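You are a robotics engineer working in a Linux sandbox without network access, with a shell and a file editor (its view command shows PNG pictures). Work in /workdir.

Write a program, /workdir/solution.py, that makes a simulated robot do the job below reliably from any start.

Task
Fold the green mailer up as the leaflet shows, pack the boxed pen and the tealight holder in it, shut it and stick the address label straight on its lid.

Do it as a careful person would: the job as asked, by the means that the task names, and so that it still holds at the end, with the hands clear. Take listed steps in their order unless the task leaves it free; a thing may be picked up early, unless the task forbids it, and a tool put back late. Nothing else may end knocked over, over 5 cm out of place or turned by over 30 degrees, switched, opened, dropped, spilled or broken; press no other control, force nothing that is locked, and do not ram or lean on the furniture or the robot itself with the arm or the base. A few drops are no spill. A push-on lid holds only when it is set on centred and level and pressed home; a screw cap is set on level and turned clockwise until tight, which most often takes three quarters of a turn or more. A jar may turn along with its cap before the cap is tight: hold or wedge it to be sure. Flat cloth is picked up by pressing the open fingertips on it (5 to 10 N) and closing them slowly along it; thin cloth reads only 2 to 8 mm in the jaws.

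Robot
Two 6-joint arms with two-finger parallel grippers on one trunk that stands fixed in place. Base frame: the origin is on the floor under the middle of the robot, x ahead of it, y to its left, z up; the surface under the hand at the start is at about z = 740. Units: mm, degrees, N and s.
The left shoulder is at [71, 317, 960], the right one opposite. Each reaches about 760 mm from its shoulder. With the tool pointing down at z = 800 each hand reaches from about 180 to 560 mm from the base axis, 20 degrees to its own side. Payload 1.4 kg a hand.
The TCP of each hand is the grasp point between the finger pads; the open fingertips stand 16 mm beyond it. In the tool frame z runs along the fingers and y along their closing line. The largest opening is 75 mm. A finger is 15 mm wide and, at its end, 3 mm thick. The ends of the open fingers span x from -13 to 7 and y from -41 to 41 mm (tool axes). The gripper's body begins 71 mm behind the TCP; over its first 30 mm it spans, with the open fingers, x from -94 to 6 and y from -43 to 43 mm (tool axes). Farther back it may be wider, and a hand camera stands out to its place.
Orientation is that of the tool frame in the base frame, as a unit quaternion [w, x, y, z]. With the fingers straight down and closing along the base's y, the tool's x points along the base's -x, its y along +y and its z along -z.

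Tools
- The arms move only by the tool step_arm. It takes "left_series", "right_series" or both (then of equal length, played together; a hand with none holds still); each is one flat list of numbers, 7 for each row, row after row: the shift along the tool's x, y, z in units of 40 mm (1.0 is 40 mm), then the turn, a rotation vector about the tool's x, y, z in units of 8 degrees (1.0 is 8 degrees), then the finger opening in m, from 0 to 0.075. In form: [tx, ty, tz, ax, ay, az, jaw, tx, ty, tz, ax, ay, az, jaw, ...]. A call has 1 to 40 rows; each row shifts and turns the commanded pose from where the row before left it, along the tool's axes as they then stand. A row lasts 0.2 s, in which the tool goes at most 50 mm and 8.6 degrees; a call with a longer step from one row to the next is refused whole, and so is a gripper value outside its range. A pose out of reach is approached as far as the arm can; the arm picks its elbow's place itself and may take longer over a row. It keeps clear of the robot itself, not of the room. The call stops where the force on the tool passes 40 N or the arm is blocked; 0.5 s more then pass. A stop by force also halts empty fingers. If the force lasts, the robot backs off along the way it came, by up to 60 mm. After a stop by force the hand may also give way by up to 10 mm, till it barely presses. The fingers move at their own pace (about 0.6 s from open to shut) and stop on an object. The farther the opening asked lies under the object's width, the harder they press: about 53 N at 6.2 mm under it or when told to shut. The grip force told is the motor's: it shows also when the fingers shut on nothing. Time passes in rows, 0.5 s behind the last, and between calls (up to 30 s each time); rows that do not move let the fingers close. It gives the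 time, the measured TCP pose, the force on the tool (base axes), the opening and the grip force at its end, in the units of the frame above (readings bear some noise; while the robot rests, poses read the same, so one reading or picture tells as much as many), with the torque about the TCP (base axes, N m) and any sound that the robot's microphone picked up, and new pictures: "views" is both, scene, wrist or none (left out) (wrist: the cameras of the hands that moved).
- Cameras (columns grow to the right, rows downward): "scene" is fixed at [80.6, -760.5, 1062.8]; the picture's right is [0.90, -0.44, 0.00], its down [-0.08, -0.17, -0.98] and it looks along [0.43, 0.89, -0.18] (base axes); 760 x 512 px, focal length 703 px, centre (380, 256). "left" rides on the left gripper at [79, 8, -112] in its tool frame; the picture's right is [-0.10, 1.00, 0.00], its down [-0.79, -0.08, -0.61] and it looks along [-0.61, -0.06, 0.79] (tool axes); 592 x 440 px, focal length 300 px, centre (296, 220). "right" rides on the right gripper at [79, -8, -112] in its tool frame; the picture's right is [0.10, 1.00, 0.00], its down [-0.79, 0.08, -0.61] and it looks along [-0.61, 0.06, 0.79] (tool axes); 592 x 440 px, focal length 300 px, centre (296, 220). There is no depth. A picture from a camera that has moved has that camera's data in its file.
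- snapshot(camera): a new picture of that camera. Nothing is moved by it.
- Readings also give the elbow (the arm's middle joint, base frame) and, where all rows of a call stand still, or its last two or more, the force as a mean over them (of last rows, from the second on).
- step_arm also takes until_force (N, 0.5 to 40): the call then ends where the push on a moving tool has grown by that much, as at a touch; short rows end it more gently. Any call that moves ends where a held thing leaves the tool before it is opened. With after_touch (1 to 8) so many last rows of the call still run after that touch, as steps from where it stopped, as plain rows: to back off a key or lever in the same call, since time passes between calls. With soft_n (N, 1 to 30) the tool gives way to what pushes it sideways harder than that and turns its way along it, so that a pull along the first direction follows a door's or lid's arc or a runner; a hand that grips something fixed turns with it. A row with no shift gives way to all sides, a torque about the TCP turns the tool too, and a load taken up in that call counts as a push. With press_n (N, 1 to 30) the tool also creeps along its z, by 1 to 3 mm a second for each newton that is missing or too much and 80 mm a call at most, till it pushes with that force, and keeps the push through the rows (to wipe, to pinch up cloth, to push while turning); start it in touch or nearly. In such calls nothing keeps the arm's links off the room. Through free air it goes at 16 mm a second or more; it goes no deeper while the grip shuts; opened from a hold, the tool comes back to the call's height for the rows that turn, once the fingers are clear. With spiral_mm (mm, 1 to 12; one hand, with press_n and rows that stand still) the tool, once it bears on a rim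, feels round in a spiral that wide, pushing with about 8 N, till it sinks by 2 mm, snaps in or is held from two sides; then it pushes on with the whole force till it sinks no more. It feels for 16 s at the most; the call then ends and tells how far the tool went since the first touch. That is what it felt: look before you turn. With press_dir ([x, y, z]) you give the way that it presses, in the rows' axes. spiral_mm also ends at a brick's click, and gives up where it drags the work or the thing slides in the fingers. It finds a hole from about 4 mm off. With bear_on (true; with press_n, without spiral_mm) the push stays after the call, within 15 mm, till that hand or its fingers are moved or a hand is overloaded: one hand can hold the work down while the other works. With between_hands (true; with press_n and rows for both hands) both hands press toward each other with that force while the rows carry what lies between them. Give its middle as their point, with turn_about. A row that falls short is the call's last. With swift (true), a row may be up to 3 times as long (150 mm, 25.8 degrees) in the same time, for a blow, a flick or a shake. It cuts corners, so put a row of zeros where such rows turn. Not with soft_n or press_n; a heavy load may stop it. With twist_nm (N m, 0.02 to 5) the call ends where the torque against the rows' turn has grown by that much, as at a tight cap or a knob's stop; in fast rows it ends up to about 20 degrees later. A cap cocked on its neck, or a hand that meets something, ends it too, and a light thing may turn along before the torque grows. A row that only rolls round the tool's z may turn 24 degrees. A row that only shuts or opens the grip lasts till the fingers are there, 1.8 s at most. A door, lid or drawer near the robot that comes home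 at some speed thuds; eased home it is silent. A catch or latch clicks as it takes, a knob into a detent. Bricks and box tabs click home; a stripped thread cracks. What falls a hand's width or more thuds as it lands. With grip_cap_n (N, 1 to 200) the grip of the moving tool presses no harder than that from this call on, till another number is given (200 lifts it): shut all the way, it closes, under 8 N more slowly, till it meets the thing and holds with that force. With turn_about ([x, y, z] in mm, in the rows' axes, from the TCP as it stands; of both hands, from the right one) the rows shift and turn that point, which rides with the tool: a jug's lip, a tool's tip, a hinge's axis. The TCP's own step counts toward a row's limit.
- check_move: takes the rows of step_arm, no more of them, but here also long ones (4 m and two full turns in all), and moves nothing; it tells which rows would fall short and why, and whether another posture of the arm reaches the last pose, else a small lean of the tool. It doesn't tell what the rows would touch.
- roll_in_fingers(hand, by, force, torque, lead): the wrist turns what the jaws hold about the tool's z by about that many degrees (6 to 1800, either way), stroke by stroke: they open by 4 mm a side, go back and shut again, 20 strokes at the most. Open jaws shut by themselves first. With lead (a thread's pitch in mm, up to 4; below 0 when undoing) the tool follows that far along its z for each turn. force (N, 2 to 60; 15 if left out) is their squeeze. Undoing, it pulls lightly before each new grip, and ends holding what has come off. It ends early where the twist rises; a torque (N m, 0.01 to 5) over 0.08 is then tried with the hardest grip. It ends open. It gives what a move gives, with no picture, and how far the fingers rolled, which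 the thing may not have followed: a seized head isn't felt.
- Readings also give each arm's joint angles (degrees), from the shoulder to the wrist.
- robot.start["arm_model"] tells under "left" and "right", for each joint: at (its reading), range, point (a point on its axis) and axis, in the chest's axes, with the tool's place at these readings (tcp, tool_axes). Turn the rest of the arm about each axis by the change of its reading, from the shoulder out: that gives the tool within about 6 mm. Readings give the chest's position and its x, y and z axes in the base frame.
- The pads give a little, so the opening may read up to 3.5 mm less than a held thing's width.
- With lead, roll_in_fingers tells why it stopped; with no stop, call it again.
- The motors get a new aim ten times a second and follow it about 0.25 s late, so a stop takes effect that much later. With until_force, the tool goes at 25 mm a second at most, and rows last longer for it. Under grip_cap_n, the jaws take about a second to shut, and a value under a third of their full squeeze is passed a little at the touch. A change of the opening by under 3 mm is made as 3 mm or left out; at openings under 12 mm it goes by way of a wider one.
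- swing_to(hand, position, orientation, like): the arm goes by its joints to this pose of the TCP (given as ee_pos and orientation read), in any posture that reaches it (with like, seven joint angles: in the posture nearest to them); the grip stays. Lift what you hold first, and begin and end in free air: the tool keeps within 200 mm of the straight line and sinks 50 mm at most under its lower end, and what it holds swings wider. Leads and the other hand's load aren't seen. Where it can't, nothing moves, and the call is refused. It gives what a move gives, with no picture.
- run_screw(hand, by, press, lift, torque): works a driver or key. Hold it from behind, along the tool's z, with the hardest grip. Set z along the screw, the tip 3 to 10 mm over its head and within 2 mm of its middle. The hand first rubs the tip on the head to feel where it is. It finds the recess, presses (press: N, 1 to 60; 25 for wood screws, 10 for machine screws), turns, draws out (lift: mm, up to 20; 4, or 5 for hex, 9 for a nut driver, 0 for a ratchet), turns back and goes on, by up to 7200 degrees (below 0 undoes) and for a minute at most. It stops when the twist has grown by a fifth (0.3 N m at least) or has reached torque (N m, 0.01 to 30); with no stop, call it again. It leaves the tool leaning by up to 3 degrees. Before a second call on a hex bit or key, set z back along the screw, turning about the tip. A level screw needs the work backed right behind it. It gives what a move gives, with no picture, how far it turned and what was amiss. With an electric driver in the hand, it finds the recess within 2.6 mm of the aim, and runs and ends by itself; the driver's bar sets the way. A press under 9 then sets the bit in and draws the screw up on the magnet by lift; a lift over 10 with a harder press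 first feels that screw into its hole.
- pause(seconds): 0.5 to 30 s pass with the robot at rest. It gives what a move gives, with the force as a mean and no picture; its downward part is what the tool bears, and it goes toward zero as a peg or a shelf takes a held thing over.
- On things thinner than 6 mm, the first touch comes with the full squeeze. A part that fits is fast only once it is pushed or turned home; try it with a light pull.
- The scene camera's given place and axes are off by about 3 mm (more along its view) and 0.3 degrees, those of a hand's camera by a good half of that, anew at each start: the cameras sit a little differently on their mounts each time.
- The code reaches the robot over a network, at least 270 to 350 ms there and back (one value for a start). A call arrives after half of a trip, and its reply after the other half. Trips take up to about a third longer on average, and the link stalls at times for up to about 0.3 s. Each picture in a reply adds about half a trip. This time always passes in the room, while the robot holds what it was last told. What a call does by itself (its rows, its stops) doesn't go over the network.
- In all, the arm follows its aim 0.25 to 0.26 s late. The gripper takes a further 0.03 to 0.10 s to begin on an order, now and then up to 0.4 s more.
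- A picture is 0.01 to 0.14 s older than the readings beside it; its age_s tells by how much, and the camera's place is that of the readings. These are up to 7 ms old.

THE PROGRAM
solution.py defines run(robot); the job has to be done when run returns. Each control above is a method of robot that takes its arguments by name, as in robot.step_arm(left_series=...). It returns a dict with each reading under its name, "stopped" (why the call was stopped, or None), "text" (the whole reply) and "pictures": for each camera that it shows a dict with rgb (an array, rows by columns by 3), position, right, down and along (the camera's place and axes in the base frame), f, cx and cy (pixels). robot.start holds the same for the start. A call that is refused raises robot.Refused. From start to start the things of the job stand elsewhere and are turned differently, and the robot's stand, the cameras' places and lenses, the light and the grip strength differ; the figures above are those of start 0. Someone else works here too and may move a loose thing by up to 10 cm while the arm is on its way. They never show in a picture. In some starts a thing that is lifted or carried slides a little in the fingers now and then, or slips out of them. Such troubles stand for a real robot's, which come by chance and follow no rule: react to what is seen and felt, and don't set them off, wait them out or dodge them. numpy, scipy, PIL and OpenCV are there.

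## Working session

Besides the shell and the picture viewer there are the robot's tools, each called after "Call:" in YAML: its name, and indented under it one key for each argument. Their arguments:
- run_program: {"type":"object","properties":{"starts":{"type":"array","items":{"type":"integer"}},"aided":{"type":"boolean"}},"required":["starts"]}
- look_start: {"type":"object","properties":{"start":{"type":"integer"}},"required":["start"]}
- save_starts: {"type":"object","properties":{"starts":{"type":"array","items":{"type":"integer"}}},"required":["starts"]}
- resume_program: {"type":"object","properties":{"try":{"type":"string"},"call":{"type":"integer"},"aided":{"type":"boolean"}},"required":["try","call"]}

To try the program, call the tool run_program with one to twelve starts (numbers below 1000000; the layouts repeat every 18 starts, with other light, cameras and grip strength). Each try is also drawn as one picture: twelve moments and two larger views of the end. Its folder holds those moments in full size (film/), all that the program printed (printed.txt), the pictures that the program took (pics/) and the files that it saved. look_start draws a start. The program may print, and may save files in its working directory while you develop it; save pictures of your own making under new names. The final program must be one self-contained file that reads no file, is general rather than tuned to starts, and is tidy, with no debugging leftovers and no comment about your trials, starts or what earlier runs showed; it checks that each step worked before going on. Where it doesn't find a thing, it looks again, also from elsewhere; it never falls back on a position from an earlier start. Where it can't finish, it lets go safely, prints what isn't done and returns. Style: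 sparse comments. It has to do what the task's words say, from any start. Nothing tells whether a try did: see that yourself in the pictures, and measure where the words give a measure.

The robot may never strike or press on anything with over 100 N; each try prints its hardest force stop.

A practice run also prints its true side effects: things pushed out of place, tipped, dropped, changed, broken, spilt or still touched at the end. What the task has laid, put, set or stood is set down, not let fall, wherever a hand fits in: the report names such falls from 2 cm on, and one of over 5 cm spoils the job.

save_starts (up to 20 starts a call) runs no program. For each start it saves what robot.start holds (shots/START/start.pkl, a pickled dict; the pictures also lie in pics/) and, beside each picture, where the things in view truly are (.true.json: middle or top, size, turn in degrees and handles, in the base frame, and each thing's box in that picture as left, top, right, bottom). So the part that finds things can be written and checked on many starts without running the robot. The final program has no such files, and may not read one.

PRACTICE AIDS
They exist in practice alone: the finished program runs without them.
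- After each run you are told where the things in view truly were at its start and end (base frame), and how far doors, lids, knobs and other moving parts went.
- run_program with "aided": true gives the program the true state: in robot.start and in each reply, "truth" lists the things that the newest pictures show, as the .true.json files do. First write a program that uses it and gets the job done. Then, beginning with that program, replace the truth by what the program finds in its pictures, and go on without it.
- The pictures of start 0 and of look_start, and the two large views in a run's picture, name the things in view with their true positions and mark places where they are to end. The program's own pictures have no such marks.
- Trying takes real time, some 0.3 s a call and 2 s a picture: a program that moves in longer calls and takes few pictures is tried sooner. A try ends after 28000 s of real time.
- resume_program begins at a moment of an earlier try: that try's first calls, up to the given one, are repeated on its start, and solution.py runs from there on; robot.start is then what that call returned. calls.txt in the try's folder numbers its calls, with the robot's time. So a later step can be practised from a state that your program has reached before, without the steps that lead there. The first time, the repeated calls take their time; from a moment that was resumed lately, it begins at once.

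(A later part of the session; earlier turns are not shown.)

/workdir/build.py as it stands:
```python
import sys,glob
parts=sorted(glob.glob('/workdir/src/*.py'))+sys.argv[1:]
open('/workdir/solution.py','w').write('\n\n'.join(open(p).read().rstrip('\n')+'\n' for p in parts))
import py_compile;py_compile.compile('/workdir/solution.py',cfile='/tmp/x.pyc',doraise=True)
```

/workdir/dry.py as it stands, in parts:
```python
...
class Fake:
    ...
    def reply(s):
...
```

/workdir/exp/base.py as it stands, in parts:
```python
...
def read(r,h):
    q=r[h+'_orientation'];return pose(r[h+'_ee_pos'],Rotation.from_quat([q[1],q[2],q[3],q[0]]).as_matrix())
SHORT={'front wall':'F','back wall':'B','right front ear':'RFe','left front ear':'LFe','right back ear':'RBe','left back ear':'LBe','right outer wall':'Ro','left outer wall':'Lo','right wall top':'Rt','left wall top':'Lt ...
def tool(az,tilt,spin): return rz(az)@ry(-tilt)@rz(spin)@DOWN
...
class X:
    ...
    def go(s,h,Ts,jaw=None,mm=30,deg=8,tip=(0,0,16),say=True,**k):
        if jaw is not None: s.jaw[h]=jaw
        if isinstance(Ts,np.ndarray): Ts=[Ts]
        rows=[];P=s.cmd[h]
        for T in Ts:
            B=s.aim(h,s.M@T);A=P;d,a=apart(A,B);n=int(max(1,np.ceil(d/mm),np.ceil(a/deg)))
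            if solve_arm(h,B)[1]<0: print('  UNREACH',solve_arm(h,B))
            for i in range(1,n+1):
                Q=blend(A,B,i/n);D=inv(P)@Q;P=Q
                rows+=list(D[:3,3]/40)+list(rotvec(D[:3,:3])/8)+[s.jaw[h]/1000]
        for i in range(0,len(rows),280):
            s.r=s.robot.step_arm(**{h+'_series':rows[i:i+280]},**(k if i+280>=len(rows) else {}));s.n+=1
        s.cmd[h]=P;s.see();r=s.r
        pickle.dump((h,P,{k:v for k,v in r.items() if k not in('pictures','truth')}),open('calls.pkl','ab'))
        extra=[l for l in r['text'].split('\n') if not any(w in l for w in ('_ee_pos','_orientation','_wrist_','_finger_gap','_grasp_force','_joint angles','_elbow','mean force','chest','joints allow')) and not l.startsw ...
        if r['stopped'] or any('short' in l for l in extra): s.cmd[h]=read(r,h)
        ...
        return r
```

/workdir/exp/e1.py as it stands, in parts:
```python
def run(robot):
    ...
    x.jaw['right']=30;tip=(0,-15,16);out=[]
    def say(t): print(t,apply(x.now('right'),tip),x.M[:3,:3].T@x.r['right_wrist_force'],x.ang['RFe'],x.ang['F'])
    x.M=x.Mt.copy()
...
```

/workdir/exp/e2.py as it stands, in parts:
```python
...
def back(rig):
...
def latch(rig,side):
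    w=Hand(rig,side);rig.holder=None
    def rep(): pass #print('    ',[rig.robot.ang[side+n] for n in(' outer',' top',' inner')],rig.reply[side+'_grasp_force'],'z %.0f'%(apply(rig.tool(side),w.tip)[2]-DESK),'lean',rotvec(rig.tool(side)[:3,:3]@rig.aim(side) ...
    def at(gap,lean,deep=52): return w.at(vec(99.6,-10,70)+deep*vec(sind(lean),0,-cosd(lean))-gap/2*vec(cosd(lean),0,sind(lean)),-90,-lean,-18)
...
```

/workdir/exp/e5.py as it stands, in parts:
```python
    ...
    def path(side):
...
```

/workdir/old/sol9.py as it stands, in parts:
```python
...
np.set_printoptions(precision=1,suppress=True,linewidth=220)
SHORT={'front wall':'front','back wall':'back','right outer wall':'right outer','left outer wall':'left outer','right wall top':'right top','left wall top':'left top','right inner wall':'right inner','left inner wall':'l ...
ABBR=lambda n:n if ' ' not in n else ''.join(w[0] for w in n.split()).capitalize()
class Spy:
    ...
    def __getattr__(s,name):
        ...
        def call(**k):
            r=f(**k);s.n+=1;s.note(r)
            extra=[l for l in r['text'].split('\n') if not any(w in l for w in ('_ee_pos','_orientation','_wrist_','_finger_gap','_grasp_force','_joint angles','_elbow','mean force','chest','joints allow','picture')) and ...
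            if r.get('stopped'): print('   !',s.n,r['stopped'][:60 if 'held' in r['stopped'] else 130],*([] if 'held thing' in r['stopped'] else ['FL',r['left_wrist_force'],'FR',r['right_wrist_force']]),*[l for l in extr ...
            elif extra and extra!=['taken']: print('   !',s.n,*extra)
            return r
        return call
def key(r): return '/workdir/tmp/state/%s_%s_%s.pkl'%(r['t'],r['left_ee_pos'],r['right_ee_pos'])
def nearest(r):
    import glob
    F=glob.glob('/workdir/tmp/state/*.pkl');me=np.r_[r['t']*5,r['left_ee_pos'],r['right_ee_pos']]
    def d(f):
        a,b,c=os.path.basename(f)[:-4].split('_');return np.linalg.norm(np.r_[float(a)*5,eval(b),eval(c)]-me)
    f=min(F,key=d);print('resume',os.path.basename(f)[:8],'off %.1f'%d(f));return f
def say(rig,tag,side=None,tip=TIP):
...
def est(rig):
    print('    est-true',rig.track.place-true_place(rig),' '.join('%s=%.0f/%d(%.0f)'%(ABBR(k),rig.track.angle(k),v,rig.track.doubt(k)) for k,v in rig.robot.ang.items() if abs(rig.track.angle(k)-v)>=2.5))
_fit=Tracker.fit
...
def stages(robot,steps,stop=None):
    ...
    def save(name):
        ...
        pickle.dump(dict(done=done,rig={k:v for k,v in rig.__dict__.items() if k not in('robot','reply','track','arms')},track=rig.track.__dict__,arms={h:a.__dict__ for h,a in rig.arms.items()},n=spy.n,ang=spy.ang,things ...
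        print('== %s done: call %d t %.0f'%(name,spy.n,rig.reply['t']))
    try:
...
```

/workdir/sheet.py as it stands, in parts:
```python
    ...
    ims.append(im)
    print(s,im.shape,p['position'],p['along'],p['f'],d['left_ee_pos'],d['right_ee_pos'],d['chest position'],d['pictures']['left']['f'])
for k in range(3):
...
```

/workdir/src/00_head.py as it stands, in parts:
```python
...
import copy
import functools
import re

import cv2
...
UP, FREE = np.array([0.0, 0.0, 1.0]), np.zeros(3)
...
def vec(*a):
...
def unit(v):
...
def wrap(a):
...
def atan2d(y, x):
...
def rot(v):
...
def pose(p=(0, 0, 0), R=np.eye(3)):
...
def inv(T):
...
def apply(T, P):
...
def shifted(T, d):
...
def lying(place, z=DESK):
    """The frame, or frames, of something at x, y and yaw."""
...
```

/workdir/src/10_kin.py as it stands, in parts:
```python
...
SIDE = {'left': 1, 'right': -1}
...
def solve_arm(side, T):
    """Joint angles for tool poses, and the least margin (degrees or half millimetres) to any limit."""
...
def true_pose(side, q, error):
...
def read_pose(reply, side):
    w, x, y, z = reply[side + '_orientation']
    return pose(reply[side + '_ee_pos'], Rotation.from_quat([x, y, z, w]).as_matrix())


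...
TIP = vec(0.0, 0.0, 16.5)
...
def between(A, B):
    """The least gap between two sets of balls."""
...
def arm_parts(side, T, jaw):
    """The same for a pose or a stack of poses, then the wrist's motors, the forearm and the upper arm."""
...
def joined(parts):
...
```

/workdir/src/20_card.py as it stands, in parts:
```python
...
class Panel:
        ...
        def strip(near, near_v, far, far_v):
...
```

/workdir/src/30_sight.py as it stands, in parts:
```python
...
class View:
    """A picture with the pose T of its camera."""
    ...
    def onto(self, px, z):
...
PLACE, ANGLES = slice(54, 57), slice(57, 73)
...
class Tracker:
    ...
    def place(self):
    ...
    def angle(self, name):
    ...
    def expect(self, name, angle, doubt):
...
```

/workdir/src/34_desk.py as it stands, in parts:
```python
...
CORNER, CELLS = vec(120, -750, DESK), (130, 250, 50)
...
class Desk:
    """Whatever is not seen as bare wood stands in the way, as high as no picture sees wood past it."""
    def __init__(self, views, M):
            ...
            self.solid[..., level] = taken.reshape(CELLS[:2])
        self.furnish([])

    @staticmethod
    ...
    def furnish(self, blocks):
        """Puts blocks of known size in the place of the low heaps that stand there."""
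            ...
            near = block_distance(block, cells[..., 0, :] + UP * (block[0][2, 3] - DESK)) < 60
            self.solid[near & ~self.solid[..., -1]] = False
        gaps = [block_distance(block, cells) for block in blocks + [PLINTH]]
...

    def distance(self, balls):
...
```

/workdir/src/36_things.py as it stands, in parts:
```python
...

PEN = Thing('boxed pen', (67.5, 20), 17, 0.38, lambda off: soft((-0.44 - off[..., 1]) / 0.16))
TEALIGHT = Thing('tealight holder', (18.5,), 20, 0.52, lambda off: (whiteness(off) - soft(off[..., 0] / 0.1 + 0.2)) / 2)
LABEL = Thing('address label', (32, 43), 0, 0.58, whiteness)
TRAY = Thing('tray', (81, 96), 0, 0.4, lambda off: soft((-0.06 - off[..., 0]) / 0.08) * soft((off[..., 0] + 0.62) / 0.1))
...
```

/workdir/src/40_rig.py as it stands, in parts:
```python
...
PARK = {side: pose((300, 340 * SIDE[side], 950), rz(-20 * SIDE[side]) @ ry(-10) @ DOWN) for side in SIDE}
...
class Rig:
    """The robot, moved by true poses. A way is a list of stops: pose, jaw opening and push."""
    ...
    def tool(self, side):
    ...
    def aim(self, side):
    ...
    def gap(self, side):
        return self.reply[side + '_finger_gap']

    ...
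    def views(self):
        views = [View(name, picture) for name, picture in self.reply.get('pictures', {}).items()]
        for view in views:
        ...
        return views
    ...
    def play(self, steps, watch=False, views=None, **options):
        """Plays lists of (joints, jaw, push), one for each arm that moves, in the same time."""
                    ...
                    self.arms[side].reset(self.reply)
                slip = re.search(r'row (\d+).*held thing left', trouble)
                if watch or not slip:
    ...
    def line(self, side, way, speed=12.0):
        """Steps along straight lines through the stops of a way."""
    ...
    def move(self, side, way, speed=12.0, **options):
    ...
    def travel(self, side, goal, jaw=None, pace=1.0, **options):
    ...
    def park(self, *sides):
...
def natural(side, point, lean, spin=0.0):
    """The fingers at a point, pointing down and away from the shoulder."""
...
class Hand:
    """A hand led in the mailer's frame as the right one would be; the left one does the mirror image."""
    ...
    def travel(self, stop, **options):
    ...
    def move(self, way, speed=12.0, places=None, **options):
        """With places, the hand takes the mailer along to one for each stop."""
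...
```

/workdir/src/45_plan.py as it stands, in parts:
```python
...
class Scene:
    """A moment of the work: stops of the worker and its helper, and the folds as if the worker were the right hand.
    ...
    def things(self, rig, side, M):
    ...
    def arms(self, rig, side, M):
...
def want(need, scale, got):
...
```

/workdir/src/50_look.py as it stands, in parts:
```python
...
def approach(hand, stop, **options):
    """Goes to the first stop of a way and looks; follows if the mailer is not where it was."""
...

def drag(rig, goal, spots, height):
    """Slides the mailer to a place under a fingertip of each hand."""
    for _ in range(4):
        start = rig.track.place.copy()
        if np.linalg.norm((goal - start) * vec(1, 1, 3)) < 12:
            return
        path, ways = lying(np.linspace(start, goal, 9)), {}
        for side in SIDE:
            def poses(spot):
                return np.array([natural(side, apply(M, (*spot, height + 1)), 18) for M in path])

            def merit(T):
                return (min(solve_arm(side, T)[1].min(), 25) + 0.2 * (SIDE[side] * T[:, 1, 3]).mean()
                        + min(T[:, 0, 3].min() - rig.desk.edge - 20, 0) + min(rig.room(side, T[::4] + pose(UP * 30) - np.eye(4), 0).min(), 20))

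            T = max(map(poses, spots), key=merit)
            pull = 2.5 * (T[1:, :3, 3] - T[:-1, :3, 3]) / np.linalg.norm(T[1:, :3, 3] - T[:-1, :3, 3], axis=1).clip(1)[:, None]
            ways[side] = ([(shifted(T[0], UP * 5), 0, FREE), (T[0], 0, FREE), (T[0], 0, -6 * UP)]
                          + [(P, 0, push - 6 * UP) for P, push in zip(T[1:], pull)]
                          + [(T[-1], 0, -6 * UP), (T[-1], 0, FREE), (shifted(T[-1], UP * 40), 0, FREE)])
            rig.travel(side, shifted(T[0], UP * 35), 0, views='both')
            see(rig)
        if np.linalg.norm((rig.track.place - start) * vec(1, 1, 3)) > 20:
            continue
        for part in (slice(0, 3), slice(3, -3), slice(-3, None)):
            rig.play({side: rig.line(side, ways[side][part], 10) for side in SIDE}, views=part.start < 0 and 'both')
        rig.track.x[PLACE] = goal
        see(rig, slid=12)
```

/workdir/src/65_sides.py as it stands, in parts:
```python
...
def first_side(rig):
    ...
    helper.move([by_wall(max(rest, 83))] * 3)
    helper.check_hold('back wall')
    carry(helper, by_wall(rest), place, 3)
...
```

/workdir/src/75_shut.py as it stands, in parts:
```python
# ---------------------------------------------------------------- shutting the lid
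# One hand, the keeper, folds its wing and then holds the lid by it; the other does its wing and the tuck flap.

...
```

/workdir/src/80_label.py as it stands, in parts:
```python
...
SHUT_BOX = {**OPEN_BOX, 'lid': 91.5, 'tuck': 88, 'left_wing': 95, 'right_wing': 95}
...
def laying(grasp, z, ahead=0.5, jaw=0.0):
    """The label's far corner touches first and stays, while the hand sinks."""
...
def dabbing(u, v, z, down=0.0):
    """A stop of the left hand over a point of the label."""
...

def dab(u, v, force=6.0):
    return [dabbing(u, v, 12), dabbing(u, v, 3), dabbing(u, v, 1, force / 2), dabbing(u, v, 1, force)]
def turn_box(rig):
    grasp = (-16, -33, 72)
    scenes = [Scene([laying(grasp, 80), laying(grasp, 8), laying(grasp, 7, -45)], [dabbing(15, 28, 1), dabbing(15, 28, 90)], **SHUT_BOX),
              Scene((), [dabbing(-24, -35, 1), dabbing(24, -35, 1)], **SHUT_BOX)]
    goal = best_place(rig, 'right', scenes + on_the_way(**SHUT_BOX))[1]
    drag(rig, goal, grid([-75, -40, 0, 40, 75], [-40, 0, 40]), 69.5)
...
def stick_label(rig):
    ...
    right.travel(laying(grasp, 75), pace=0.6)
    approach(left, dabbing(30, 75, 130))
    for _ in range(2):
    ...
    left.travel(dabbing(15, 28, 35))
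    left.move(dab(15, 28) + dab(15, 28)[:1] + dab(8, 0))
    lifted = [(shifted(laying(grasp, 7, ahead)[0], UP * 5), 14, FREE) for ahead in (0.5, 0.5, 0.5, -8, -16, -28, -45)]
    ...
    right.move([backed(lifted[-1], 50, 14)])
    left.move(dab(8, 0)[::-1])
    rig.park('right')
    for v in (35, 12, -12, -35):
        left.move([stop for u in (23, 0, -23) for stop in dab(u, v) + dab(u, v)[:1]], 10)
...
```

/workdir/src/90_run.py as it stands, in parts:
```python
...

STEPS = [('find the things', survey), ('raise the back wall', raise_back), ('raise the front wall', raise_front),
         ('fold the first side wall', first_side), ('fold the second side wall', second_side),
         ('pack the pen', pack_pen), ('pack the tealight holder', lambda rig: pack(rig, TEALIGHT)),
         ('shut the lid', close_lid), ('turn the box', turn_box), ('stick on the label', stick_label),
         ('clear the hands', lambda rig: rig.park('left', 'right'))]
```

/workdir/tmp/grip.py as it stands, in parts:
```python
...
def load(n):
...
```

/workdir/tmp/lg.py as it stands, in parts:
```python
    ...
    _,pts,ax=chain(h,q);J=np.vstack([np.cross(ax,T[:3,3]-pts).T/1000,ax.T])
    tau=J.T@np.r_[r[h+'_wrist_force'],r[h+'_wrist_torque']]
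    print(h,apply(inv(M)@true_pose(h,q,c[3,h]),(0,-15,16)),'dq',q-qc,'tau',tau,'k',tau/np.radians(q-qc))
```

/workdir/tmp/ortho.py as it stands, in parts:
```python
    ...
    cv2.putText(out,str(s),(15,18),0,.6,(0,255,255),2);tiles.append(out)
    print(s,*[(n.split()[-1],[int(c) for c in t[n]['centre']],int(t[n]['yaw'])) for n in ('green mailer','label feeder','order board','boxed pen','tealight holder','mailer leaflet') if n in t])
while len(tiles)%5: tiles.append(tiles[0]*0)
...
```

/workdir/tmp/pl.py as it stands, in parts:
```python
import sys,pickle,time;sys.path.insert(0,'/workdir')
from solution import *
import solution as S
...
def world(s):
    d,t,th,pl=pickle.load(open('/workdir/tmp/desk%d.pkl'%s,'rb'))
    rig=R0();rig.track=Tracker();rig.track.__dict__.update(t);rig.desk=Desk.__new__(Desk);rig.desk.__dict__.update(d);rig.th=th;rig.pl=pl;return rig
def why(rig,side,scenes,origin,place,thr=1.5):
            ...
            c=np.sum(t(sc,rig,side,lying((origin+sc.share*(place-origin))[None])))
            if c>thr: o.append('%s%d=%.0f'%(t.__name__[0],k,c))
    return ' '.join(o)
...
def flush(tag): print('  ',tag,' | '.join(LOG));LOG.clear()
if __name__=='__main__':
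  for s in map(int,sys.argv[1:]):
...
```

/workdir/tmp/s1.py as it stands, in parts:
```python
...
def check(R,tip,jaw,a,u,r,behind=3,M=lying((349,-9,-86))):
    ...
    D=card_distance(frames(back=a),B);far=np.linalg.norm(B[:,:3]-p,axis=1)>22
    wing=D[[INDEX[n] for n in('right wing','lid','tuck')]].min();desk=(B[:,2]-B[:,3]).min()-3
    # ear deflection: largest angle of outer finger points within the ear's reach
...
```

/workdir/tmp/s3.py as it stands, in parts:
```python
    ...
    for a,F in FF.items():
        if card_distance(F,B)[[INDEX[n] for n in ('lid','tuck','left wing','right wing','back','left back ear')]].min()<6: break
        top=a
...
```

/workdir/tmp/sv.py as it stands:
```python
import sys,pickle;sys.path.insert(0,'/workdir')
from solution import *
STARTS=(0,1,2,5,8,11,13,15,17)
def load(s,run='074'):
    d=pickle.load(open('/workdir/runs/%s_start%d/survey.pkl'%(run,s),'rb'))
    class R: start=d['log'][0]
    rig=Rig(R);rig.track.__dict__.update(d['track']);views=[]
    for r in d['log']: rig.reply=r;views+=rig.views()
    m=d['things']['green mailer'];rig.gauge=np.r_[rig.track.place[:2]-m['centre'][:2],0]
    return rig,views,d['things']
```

```bash
cd /workdir && df -h . | tail -1; du -sh runs; ls runs/073_start3/pics | head -8; head -c 600 runs/073_start3/calls.txt; cat > exp/dev.py <<'EOF'
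import pickle,os,time,traceback,glob
np.set_printoptions(precision=1,suppress=True,linewidth=220)
CHEAT=True;STOP=None
SHORT={'front wall':'front','back wall':'back','right outer wall':'right outer','left outer wall':'left outer','right wall top':'right top','left wall top':'left top','right inner wall':'right inner','left inner wall':'left inner','tuck flap':'tuck','left lid wing':'left wing','right lid wing':'right wing'}
ABBR=lambda n:n if '_' not in n else ''.join(w[0] for w in n.split('_')).capitalize()
def log(*a): print(*a,file=open('trace.txt','a'))
def ints(v): return ','.join('%d'%round(x) for x in v)
def where():
    st=[f for f in traceback.extract_stack() if f.name not in('<module>','call','where','move','play','travel','steps','stages','run','<lambda>','see_logged','grip','snap','after','play_logged','plan_logged') and 'solution' in f.filename]
    return '%s:%d'%(st[-1].name,st[-1].lineno) if st else ''
class Spy:
    def __init__(s,robot): s._r=robot;s.start=robot.start;s.n=0;s.ang={};s.things={};s.shown={};s.note(robot.start)
    def note(s,r):
        s.last=r
        for t in r.get('truth',[]):
            s.things[t['name']]=t
            if t['name'].startswith('green mailer ') and 'now' in t: s.ang[SHORT.get(t['name'][13:],t['name'][13:]).replace(' ','_')]=t['now']
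    def changed(s):
        new={k:v for k,v in s.ang.items() if abs(v-s.shown.get(k,0))>=1.5};s.shown.update(new);return ' '.join('%s=%d'%(ABBR(k),v) for k,v in new.items())
    def __getattr__(s,name):
        f=getattr(s._r,name)
        if name=='Refused': return f
        def call(**k):
            try: r=f(**k)
            except s._r.Refused as e: s.n+=1;log('  ! REFUSED',s.n,where(),str(e)[:200]);raise
            s.n+=1;s.note(r)
            extra=[l for l in r['text'].split('\n') if not any(w in l for w in ('_ee_pos','_orientation','_wrist_','_finger_gap','_grasp_force','_joint angles','_elbow','mean force','chest','joints allow','picture','stopped')) and not l.startswith('t:') and l.strip() and l!='taken']
            if r.get('stopped'): log('  !',s.n,r['stopped'][:60 if 'held' in r['stopped'] else 130],*([] if 'held thing' in r['stopped'] else ['FL',r['left_wrist_force'],'FR',r['right_wrist_force']]),*extra)
            elif extra: log('  !',s.n,*extra)
            return r
        return call
def true_place(rig):
    m=rig.robot.things['green mailer'];return vec(*m['centre'][:2],m['yaw'])+getattr(rig,'gauge',0)
def rel(rig,name):
    t=rig.robot.things[name];m=rig.robot.things['green mailer']
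    return '%s(%s y%d t%d)'%(name.split()[0 if name[0]=='t' else -1][:3],ints(apply(inv(lying(true_place(rig)-rig.gauge)),t['centre'])),wrap(t['yaw']-m['yaw']),t.get('tilt',0))
_play=Rig.play
def play_logged(rig,steps,*a,**k):
    try: _play(rig,steps,*a,**k)
    finally:
        s=rig.robot;Mi=inv(rig.track.M);o=[];w=where()
        if rig.desk:
            for h in steps: o+=[h[0].upper(),'e',ints(apply(Mi@rig.tool(h),TIP)-apply(Mi@rig.aim(h),TIP)),'F',ints(Mi[:3,:3]@rig.reply[h+'_wrist_force']),'g%.0f'%rig.gap(h)]
            m=s.things.get('green mailer')
            if m:
                o+=['dM',ints(true_place(rig)-rig.track.place),*(['tilt',m['tilt']] if m['tilt'] else []),s.changed()]
                if 'pack' in w: o+=[rel(rig,'boxed pen'),rel(rig,'tealight holder')]
                if 'label' in w: o+=[rel(rig,'address label')]
            log(s.n,w,*o)
Rig.play=play_logged
def thin(reply):
    r={k:v for k,v in reply.items() if k!='truth'};r['pictures']={c:{**p,'rgb':cv2.imencode('.png',p['rgb'])[1]} for c,p in (r.get('pictures') or {}).items()};return r
_see=see
def see_logged(rig,*a,**k):
    s=rig.robot;before=copy.deepcopy(rig.track.__dict__);t0=time.process_time()
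    try: return _see(rig,*a,**k)
    finally:
        true=true_place(rig) if 'green mailer' in s.things else None
        pickle.dump(dict(track=before,reply=thin(rig.reply),a=a,k=k,true=true,ang=dict(s.ang),n=s.n,where=where(),tilt=s.things.get('green mailer',{}).get('tilt')),open('sees.pkl','ab'))
        if true is not None:
            off={n:(rig.track.angle(n),v) for n,v in s.ang.items() if abs(rig.track.angle(n)-v)>=4};e=rig.track.place-true
            log('   see',where(),'%.1fs'%(time.process_time()-t0),'err',e,*['%s=%.0f/%d'%(ABBR(n),*v) for n,v in off.items()])
            if CHEAT:
                if np.linalg.norm(e*vec(1,1,2))>6: rig.track.x[PLACE]=true;log('   CHEAT place')
                for n,v in off.items(): rig.track.expect(n,v[1],2)
see=see_logged
_bp=best_place
def plan_logged(rig,side,*a,**k):
    r=_bp(rig,side,*a,**k);log('   plan',where(),side,'%.1f'%r[0],ints(r[1]));return r
best_place=plan_logged
def key(r): return '/workdir/tmp/state/%s_%s_%s.pkl'%(r['t'],r['left_ee_pos'],r['right_ee_pos'])
def nearest(r):
    F=glob.glob('/workdir/tmp/state/*.pkl');me=np.r_[r['t']*5,r['left_ee_pos'],r['right_ee_pos']]
    def d(f):
        a,b,c=os.path.basename(f)[:-4].split('_');return np.linalg.norm(np.r_[float(a)*5,eval(b),eval(c)]-me)
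    f=min(F,key=d);log('resume',os.path.basename(f)[:8],'off %.1f'%d(f));return f
THINGS={t.name:t for t in (PEN,TEALIGHT,LABEL,TRAY)}
def stages(robot,steps):
    spy=Spy(robot);rig=Rig(spy);done=[];marks=[]
    if robot.start['t']>0:
        d=pickle.load(open(nearest(robot.start),'rb'));done=d['done'];rig.__dict__.update(d['rig']);spy.n=d['n'];spy.ang={**d['ang'],**spy.ang};spy.things={**d['things'],**spy.things};spy.shown=dict(spy.ang)
        rig.track.__dict__.update(d['track']);rig.places={THINGS[k]:v for k,v in d['places'].items()};rig.desk=Desk.__new__(Desk);rig.desk.__dict__.update(pickle.load(open(rig.deskfile,'rb')))
        for h in SIDE: rig.arms[h].__dict__.update(d['arms'][h])
    def save(name):
        done.append(name)
        if not hasattr(rig,'deskfile'):
            rig.deskfile='/workdir/tmp/desks/%s.pkl'%ints(rig.track.place*10);pickle.dump({k:v for k,v in rig.desk.__dict__.items() if k!='solid'},open(rig.deskfile,'wb'));log('desk',rig.deskfile,'edge',rig.desk.edge,'place',rig.track.place)
        state=dict(done=done,rig={k:v for k,v in rig.__dict__.items() if k not in('robot','reply','track','arms','desk','places')},places={k.name:v for k,v in rig.places.items()},track=rig.track.__dict__,arms={h:a.__dict__ for h,a in rig.arms.items()},n=spy.n,ang=spy.ang,things=spy.things)
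        pickle.dump(state,open(key(rig.reply),'wb'));pickle.dump(state,open('state%d.pkl'%len(done),'wb'))
        log('== %s done: call %d t %.0f'%(name,spy.n,rig.reply['t']));marks.append(str(spy.n))
    try:
        for name,f in steps:
            if name in done: continue
            attempt(rig,f)
            if not done and 'green mailer' in spy.things: rig.gauge=rig.track.place-true_place(rig);rig.gauge[2]=0;log('gauge',rig.gauge)
            save(name)
            if name==STOP: break
    except Exception as e:
        msg='ERROR in %s @%d %r '%(name,spy.n,e)+' '.join(['%s:%d'%(x.name,x.lineno) for x in traceback.extract_tb(e.__traceback__) if x.name not in('stages','attempt','play_logged','see_logged')][:5]);log(msg);print(msg)
    print('calls',*marks)
if 'attempt' not in globals():
    def attempt(rig,f): f(rig)
def run(robot): stages(robot,STEPS)
EOF
mkdir -p tmp/desks; rm -f tmp/state/*; python3 build.py exp/dev.py; git add -A >/dev/null 2>&1; git commit -qm "new architecture" ; sed -n 1,200p tmp/pl.py | grep -n "held" 
```

```text
/dev/vda        252G  2.8G   79G   4% /
1.2G	runs
269_right.json
269_right.png
269_scene.json
269_scene.png
270_right.json
270_right.png
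276_left.json
276_left.png
1 3.9 s step_arm
2 5.8 s step_arm
3 9.1 s step_arm
4 13.1 s step_arm
5 19.7 s step_arm
6 22.3 s step_arm
7 27.3 s step_arm
8 31.0 s step_arm
9 34.4 s step_arm
10 38.3 s step_arm
11 44.7 s step_arm
12 49.1 s step_arm
13 52.2 s step_arm
14 57.2 s step_arm
15 60.2 s step_arm
16 63.7 s step_arm
17 66.2 s step_arm
18 68.9 s step_arm
19 72.8 s step_arm
20 75.9 s step_arm
21 78.0 s step_arm
22 82.3 s step_arm
23 83.8 s step_arm
24 85.4 s step_arm
25 87.9 s step_arm
26 89.8 s step_arm
27 91.9 s step_arm
28 95.4 s step_arm
29 97.7 s step_arm
30 100.1 s step_arm
31 102.2 s step_arm
32 103.8 s step_arm
331:    _,p,side=min(op,key=lambda o:o[0]);flush('side1 '+side);rig.track.x[PLACE]=p;held=clamping(9,0,9)[0]
32:    bp(rig,OTHER[side],side_scenes((held, 9), False, **latched('left')) + [Scene((), [(held, 9)], 0.5, **latched('left'))]);flush('side2 %.0fs'%(time.time()-t0))bash: git: command not found
```

```bash
cd /workdir && rm -f .gitignore && cat > dry.py <<'EOF'
"""dry.py starts... : runs the stages on a perfect, blind robot with saved desk maps (reach / clearance check)."""
import sys,pickle,os,time,traceback
sys.path.insert(0,'/workdir')
src='\n\n'.join(open('/workdir/src/'+f).read() for f in sorted(os.listdir('/workdir/src')) if f.endswith('.py'));open('/tmp/dry_src.py','w').write(src)
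exec(compile(src,'/tmp/dry_src.py','exec'))
np.set_printoptions(precision=0,suppress=True,linewidth=200)
NAMES=('f+','f-','body','wrist','boom','cam','motor','link','link2','fore','upper')
class Fake:
    Refused=RuntimeError
    def __init__(s):
        s.T={h:PARK[h].copy() for h in SIDE};s.jaw={h:75. for h in SIDE};s.t=0;s.start=s.reply();s.n=0;s.clear()
    def clear(s): s.low=(99,'');s.thing=(99,'');s.arms=(99,'');s.card=(99,'')
    def reply(s):
        r=dict(t=round(s.t,1),stopped=None,text='click' if any(f.name=='latch' for f in traceback.extract_stack()) else '',pictures={})
        for h in SIDE:
            q=Rotation.from_matrix(s.T[h][:3,:3]).as_quat()
            r.update({h+'_ee_pos':list(s.T[h][:3,3].round(1)),h+'_orientation':[q[3],*q[:3]],h+'_finger_gap':s.jaw[h],h+'_wrist_force':[0,0,0],h+'_grasp_force':0})
        return r
    def step_arm(s,**k):
        st=[f for f in traceback.extract_stack() if f.filename=='/tmp/dry_src.py' and f.name not in('play','move','travel','grip','settle')];w='%s:%d'%(st[-1].name,st[-1].lineno)
        A={h:np.reshape(k[h+'_series'],(-1,7)) for h in SIDE if h+'_series' in k};n=len(list(A.values())[0]);s.n+=1
        for i in range(n):
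            for h in A:
                r=A[h][i]
                if np.linalg.norm(r[:3])*40>50 or np.linalg.norm(r[3:6])*8>8.6: print('ROW TOO LONG',w,r*100)
                s.T[h]=s.T[h]@pose(r[:3]*40,rot(r[3:6]*8));s.jaw[h]=r[6]*1000;s.low=min(s.low,(solve_arm(h,s.T[h])[1],h[0]+w))
            if i%2==0 or i==n-1:
                P={h:arm_parts(h,true_pose(h,s.rig.arms[h].joints,np.zeros(24)) if i==n-1 else s.T[h],s.jaw[h]) for h in SIDE}
                for h in A:
                    for j in range(2,10):
                        s.thing=min(s.thing,(s.rig.desk.distance(P[h][j]).min(),h[0]+NAMES[j]+' '+w))
                s.arms=min(s.arms,(between(joined(P['left'][2:]),joined(P['right'][2:])),w))
        s.t+=.2*n+1;return s.reply()
    def snapshot(s,**k): return s.reply()
def see(rig,folds=None,*a,**k):
    for n,v in (folds or {}).items(): rig.track.expect(n,v,2)
spot=lambda *a:True;in_hand=lambda rig,g:g;Hand.check_hold=lambda *a:None;Rig.views=lambda s:[];Rig.snap=lambda s,*a:[];Rig.settle=lambda *a:None
LABEL.locate=lambda v,w,p,near,r:(near.copy(),True)
_bp=best_place;LOG=[]
def why(rig,side,scenes,origin,place,thr=2.5):
    return ' '.join('%s%d=%.0f'%(t.__name__[0],k,c) for k,sc in enumerate(scenes) for t in (Scene.reach,Scene.footing,Scene.things,Scene.arms) for c in [np.sum(t(sc,rig,side,lying((origin+sc.share*(place-origin))[None])))] if c>thr)
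def best_place(rig,side,scenes,origin=None,**k):
    c,p=_bp(rig,side,scenes,origin,**k);LOG.append('%s%.0f%s%s'%(side[0].upper(),c,p,why(rig,side,scenes,rig.track.place if origin is None else origin,p)));return c,p
def world(s):
    d,t,th,pl=pickle.load(open('/workdir/tmp/desk%d.pkl'%s,'rb'));f=Fake();rig=f.rig=Rig(f);rig.track.x[PLACE]=t['x'][PLACE];rig.desk=Desk.__new__(Desk);rig.desk.__dict__.update(d)
    rig.places={k:pl[k.name] for k in (PEN,TEALIGHT,LABEL,TRAY)};return f,rig
if __name__=='__main__':
  V='-v' in sys.argv
  for s in [int(a) for a in sys.argv[1:] if a[0]!='-']:
    f,rig=world(s);print('start',s,rig.track.place,'edge',rig.desk.edge);t0=time.time()
    for name,fn in STEPS[1:]:
        f.clear();err=''
        try: fn(rig)
        except Failed as e: err='FAILED %s '%e+' '.join('%s:%d'%(x.name,x.lineno) for x in traceback.extract_tb(sys.exc_info()[2])[1:4])
        o=['%s %.0f %s'%(k,*v) for k,v,lim in (('ik',f.low,9),('thing',f.thing,6),('arms',f.arms,24)) if v[0]<lim]
        if o or err or V: print('  ',name.split(' the ')[-1],rig.track.place,*o,err,*(['\n        ',*LOG] if V else []))
        LOG.clear()
        if err: break
    print('   calls',f.n,'t %.0f'%f.t,'cpu %.0f'%(time.time()-t0))
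EOF
(python3 dry.py 0 -v > /tmp/a.txt 2>&1 & python3 dry.py 1 -v > /tmp/b.txt 2>&1; wait); cat /tmp/a.txt /tmp/b.txt
```

```text
start 0 [387. 110. -75.] edge 276.0
   back wall [534. -13. -78.]  
         L3[380.  46. -68.] L1[474.  40. -50.] R4[ 360.  106. -102.] R1[ 494.  107. -140.] L3[534. -13. -78.] L2[380. 140. -75.] R2[427. 127. -68.] R22[373. 120. -72.]r4=3 r5=7 r6=7
   front wall [380. 140. -75.]  
        
   first side wall [373. 160. -75.] thing 3 rbody roll_side:1495  
         L9[406.  53. -82.] R8[373. 160. -75.]r0=3 r1=3
   second side wall [414. 114. -80.]  
         L1[414. 114. -80.]
   pen [380.  86. -82.]  
         L3[380.  86. -82.]
   tealight holder [380.  86. -82.]  
        
   lid [380.  86. -82.]  
         L2[380.  86. -82.] R8[353. -73. -95.]t2=3
   box [420.  27. -45.] arms 12 drag:1217  
         R90[420.  27. -45.]a0=89
   label [420.  27. -45.] ik 5 rpark:1020 arms -27 park:1020  
        
   hands [420.  27. -45.]  
        
   calls 191 t 544 cpu 28
start 1 [298. -50. -93.] edge 156.0
   back wall [480.   6. -78.]  
         L1[293. -27. -78.] L1[ 400. -114.  -65.] R1[ 293.  -13. -105.] R2[ 473.   40. -122.] L2[ 474. -113.  -88.] L5[ 347.  -27. -102.] R1[480.   6. -78.] R5[387. -13. -85.]
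   front wall [387. -13. -85.]  
        
   first side wall [420. -67. -98.] thing -12 rmotor carry:1364  
         L4[420. -67. -98.] R20[427.  27. -92.]r0=3 r1=3 t2=4 r5=5
   second side wall [387.  47. -88.] thing -2 rcam roll_side:1495  
         R9[387.  47. -88.]r1=3
   pen [373.  54. -88.] thing 4 rcam let_go:954  
         L3[373.  54. -88.]
   tealight holder [373.  54. -88.]  
        
   lid [373.  54. -88.]  
         L2[373.  54. -88.] R3[360.  -7. -85.]
   box [413.  20. -45.] arms 10 drag:1217  
         R90[413.  20. -45.]a0=89
   label [413.  20. -45.] ik 5 rpark:1020 thing -9 rwrist stick_label:1898 arms -4 stick_label:1897  
        
   hands [413.  20. -45.]  
        
   calls 191 t 541 cpu 25
```

```bash
cd /workdir && cat > tmp/t1.py <<'EOF'
exec(open('/workdir/tmp/sv.py').read())
d=pickle.load(open('shots/0/start.pkl','rb'));v=View('scene',d['pictures']['scene'])
a,b=v.onto([(489,299),(660,367)],742.);n=unit(np.cross(b-a,UP));print(a,b,np.linalg.norm(a-b))
for px,foot in (((562,154),a),((757,171),b)):
    ray=v.ray(px);e=v.T[:3,3];t=unit(b-a);P=e+ray*((foot-e)@t)/(ray@t);print(P-foot,atan2d(abs((P-foot)@n),P[2]-742))
EOF
python3 build.py; python3 tmp/t1.py
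```

```text
[819.65534434 298.86930199 742.        ] [ 812.30399337 -112.82810695  742.        ] 411.76303729891924
[154.2513949   -2.75434365 265.37163586] 30.17193044238504
[152.73610397  -2.72728631 257.86146672] 30.643046267054466
```

```bash
cd /workdir && python3 - <<'EOF'
p='src/34_desk.py';s=open(p).read()
s=s.replace("""        self.furnish([])
""","""        self.tall = self.solid[..., -1].copy()
        # What is tall in the middle is the leaflet, which leans back.
        for level in range(CELLS[2]):
            behind = np.pad(self.tall, ((int(0.45 * level), 0), (0, 0)))[:CELLS[0]]
            self.solid[:, 50:-50, level] &= (behind | ~self.tall)[:, 50:-50]
        self.furnish([])
""").replace("near & ~self.solid[..., -1]","near & ~self.tall")
open(p,'w').write(s)

p='src/50_look.py';s=open(p).read()
s=s[:s.index("def drag(")]+'''def drag(rig, goal, spots, height):
    """Slides the mailer to a place under a fingertip of each hand."""
    for _ in range(5):
        start = rig.track.place.copy()
        if np.linalg.norm((goal - start) * vec(1, 1, 3)) < 14:
            return
        options = {side: [] for side in SIDE}
        for side, spot in itertools.product(SIDE, spots):
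            T = np.array([natural(side, apply(M, (*spot, height + 1)), 18) for M in lying(np.linspace(start, goal, 9))])
            balls = joined(arm_parts(side, T[::2], 0)[2:])
            cost = (want(14, 5, solve_arm(side, T)[1].min()) + want(15, 5, T[:, 0, 3].min() - rig.desk.edge)
                    + want(12, 5, rig.desk.distance(balls).min()) - (SIDE[side] * T[:, 1, 3]).mean() / 150)
            options[side].append((cost, T, balls))
        pairs = itertools.product(*(sorted(options[side], key=lambda option: option[0])[:7] for side in SIDE))
        pair = min(pairs, key=lambda p: p[0][0] + p[1][0] + want(30, 7, between(p[0][2], p[1][2]).min()))
        ways = {}
        for side, (_, T, _) in zip(SIDE, pair):
            pulls = [2.5 * step / max(np.linalg.norm(step), 1) for step in np.diff(T[:, :3, 3], axis=0)]
            ways[side] = ([(shifted(T[0], UP * 5), 0, FREE), (T[0], 0, FREE), (T[0], 0, -6 * UP)]
                          + [(P, 0, pull - 6 * UP) for P, pull in zip(T[1:], pulls)]
                          + [(T[-1], 0, -6 * UP), (T[-1], 0, FREE), (shifted(T[-1], UP * 40), 0, FREE)])
            rig.travel(side, shifted(T[0], UP * 35), 0, views='both')
            see(rig)
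        if np.linalg.norm((rig.track.place - start) * vec(1, 1, 3)) < 20:
            for part, views in ((slice(0, 3), None), (slice(3, -3), None), (slice(-3, None), 'both')):
                rig.play({side: rig.line(side, ways[side][part], 10) for side in SIDE}, views=views)
            rig.track.x[PLACE] = goal
            see(rig, slid=12)
'''
open(p,'w').write(s)
p='src/00_head.py';s=open(p).read();open(p,'w').write(s.replace("import functools\n","import functools\nimport itertools\n"))

p='src/80_label.py';s=open(p).read()
old=s[s.index("    scenes = [Scene([laying(grasp, 80)"):s.index("    goal = best_place")]
s=s.replace(old,'''    scenes = [Scene([laying(grasp, 75), laying(grasp, 8)], [LOOKOUT], **SHUT_BOX),
              Scene([laying(grasp, 8), laying(grasp, 7, -45)], [dabbing(15, 28, 1), dabbing(8, 10, 1)], **SHUT_BOX),
              Scene((), [dabbing(-24, -35, 1), dabbing(24, -35, 1)], **SHUT_BOX)]
''')
s=s.replace("def dab(u, v","LOOKOUT = dabbing(35, 85, 120)\n\n\ndef dab(u, v").replace("approach(left, dabbing(30, 75, 130))","approach(left, LOOKOUT)")
s=s.replace("dab(8, 0))","dab(8, 10))").replace("left.move(dab(8, 0)[::-1])\n    rig.park('right')\n","left.move(dab(8, 10)[::-1] + [LOOKOUT], 20)\n    rig.park('right')\n    left.travel(dabbing(23, 35, 30))\n")
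open(p,'w').write(s)
EOF
python3 build.py; python3 tmp/map.py > /dev/null; (python3 dry.py 0 1 2 5 8 > /tmp/a.txt 2>&1 & python3 dry.py 11 13 15 17 > /tmp/b.txt 2>&1; wait); cat /tmp/a.txt /tmp/b.txt
```

```text
start 0 [387. 110. -75.] edge 276.0
   first side wall [373. 160. -75.] thing 3 rbody roll_side:1501 
   box [427.  74. -35.] arms 12 drag:1224 
   label [427.  74. -35.] arms 3 stick_label:1907 
   calls 192 t 546 cpu 27
start 1 [298. -50. -93.] edge 156.0
   first side wall [420. -67. -98.] thing -12 rmotor carry:1370 
   second side wall [407.  80. -80.] ik 2 rapproach:1196 
   box [413.  67. -38.] arms 11 drag:1224 
   label [413.  67. -38.] arms -5 stick_label:1907 
   calls 191 t 544 cpu 24
start 2 [482. 130. -61.] edge 324.0
   first side wall [413.  93. -82.] FAILED the right arm does not reach there first_side:1539 carry:1370 move:1064
   calls 49 t 151 cpu 12
start 5 [396.  44. -21.] edge 186.0
   first side wall [307. 126. -65.] thing -9 lbody carry:1370 
   second side wall [407.  13. -95.] ik 4 lpark:1026 thing -3 rcam take_side:1461 
   pen [367.  54. -88.] thing -2 rcam let_go:960 
   lid [353.  47. -90.] thing -11 rcam let_go:960 
   box [413.  67. -38.] arms 9 drag:1224 
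   label [413.  67. -38.] arms 4 stick_label:1907 
   calls 197 t 563 cpu 25
start 8 [339.   6. -57.] edge 156.0
   front wall [346.   7. -80.] thing -3 lcam raise_front:1399 
   box [413.  67. -38.] arms 11 drag:1224 
   label [413.  67. -38.] ik 4 rstick_label:1894 arms 2 stick_label:1905 FAILED the right arm does not reach there stick_label:1907 move:1064 steps:1059
   calls 176 t 484 cpu 23
start 11 [ 396. -167.  -57.] edge 186.0
   back wall [440. -60. -62.] thing 3 rcam drag:1228 
   front wall [340. -27. -85.] thing -3 lcam raise_front:1400 
   first side wall [ 360. -100. -105.] thing 5 rlink2 roll_side:1500 
   second side wall [400. -20. -88.] ik 4 rpark:1026 
   pen [366.  54. -88.] ik 2 lpack:1674 thing -2 rcam let_go:960 
   box [413.  67. -38.] arms 10 drag:1224 
   label [413.  67. -38.] ik 5 rstick_label:1894 arms 2 stick_label:1905 FAILED the right arm does not reach there stick_label:1907 move:1064 steps:1059
   calls 180 t 495 cpu 25
start 13 [ 318. -145.  -64.] edge 180.0
   front wall [333. -93. -85.] thing -9 lcam raise_front:1400 
   second side wall [386. -54. -92.] ik 4 rpark:1026 thing 6 lcam take_side:1461 
   pen [360.   7. -95.] thing -2 lcam let_go:960 
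   lid [346. -47. -90.] thing -17 lcam carry:1370 
   label [407.  27. -38.] ik 6 rtake_label:1861 thing -17 rcam take_label:1861 FAILED the right arm does not reach there stick_label:1892 take_label:1869 move:952
   calls 173 t 480 cpu 26
start 15 [ 403.   55. -123.] edge 180.0
   front wall [340.   6. -98.] thing -9 rcam raise_front:1400 
   second side wall [413. -33. -98.] thing -3 rcam take_side:1461 
   pen [367.  54. -88.] thing -2 rcam let_go:960 
   box [413.  67. -38.] arms 10 drag:1224 
   label [413.  67. -38.] arms -4 stick_label:1907 
   calls 193 t 552 cpu 25
start 17 [ 444.   53. -103.] edge 324.0
   back wall [ 460.   33. -125.] thing 5 rlink2 take_ear:1346 
   first side wall [407.  54. -88.] FAILED the right arm does not reach there first_side:1539 carry:1370 move:1064
   calls 49 t 146 cpu 11
```

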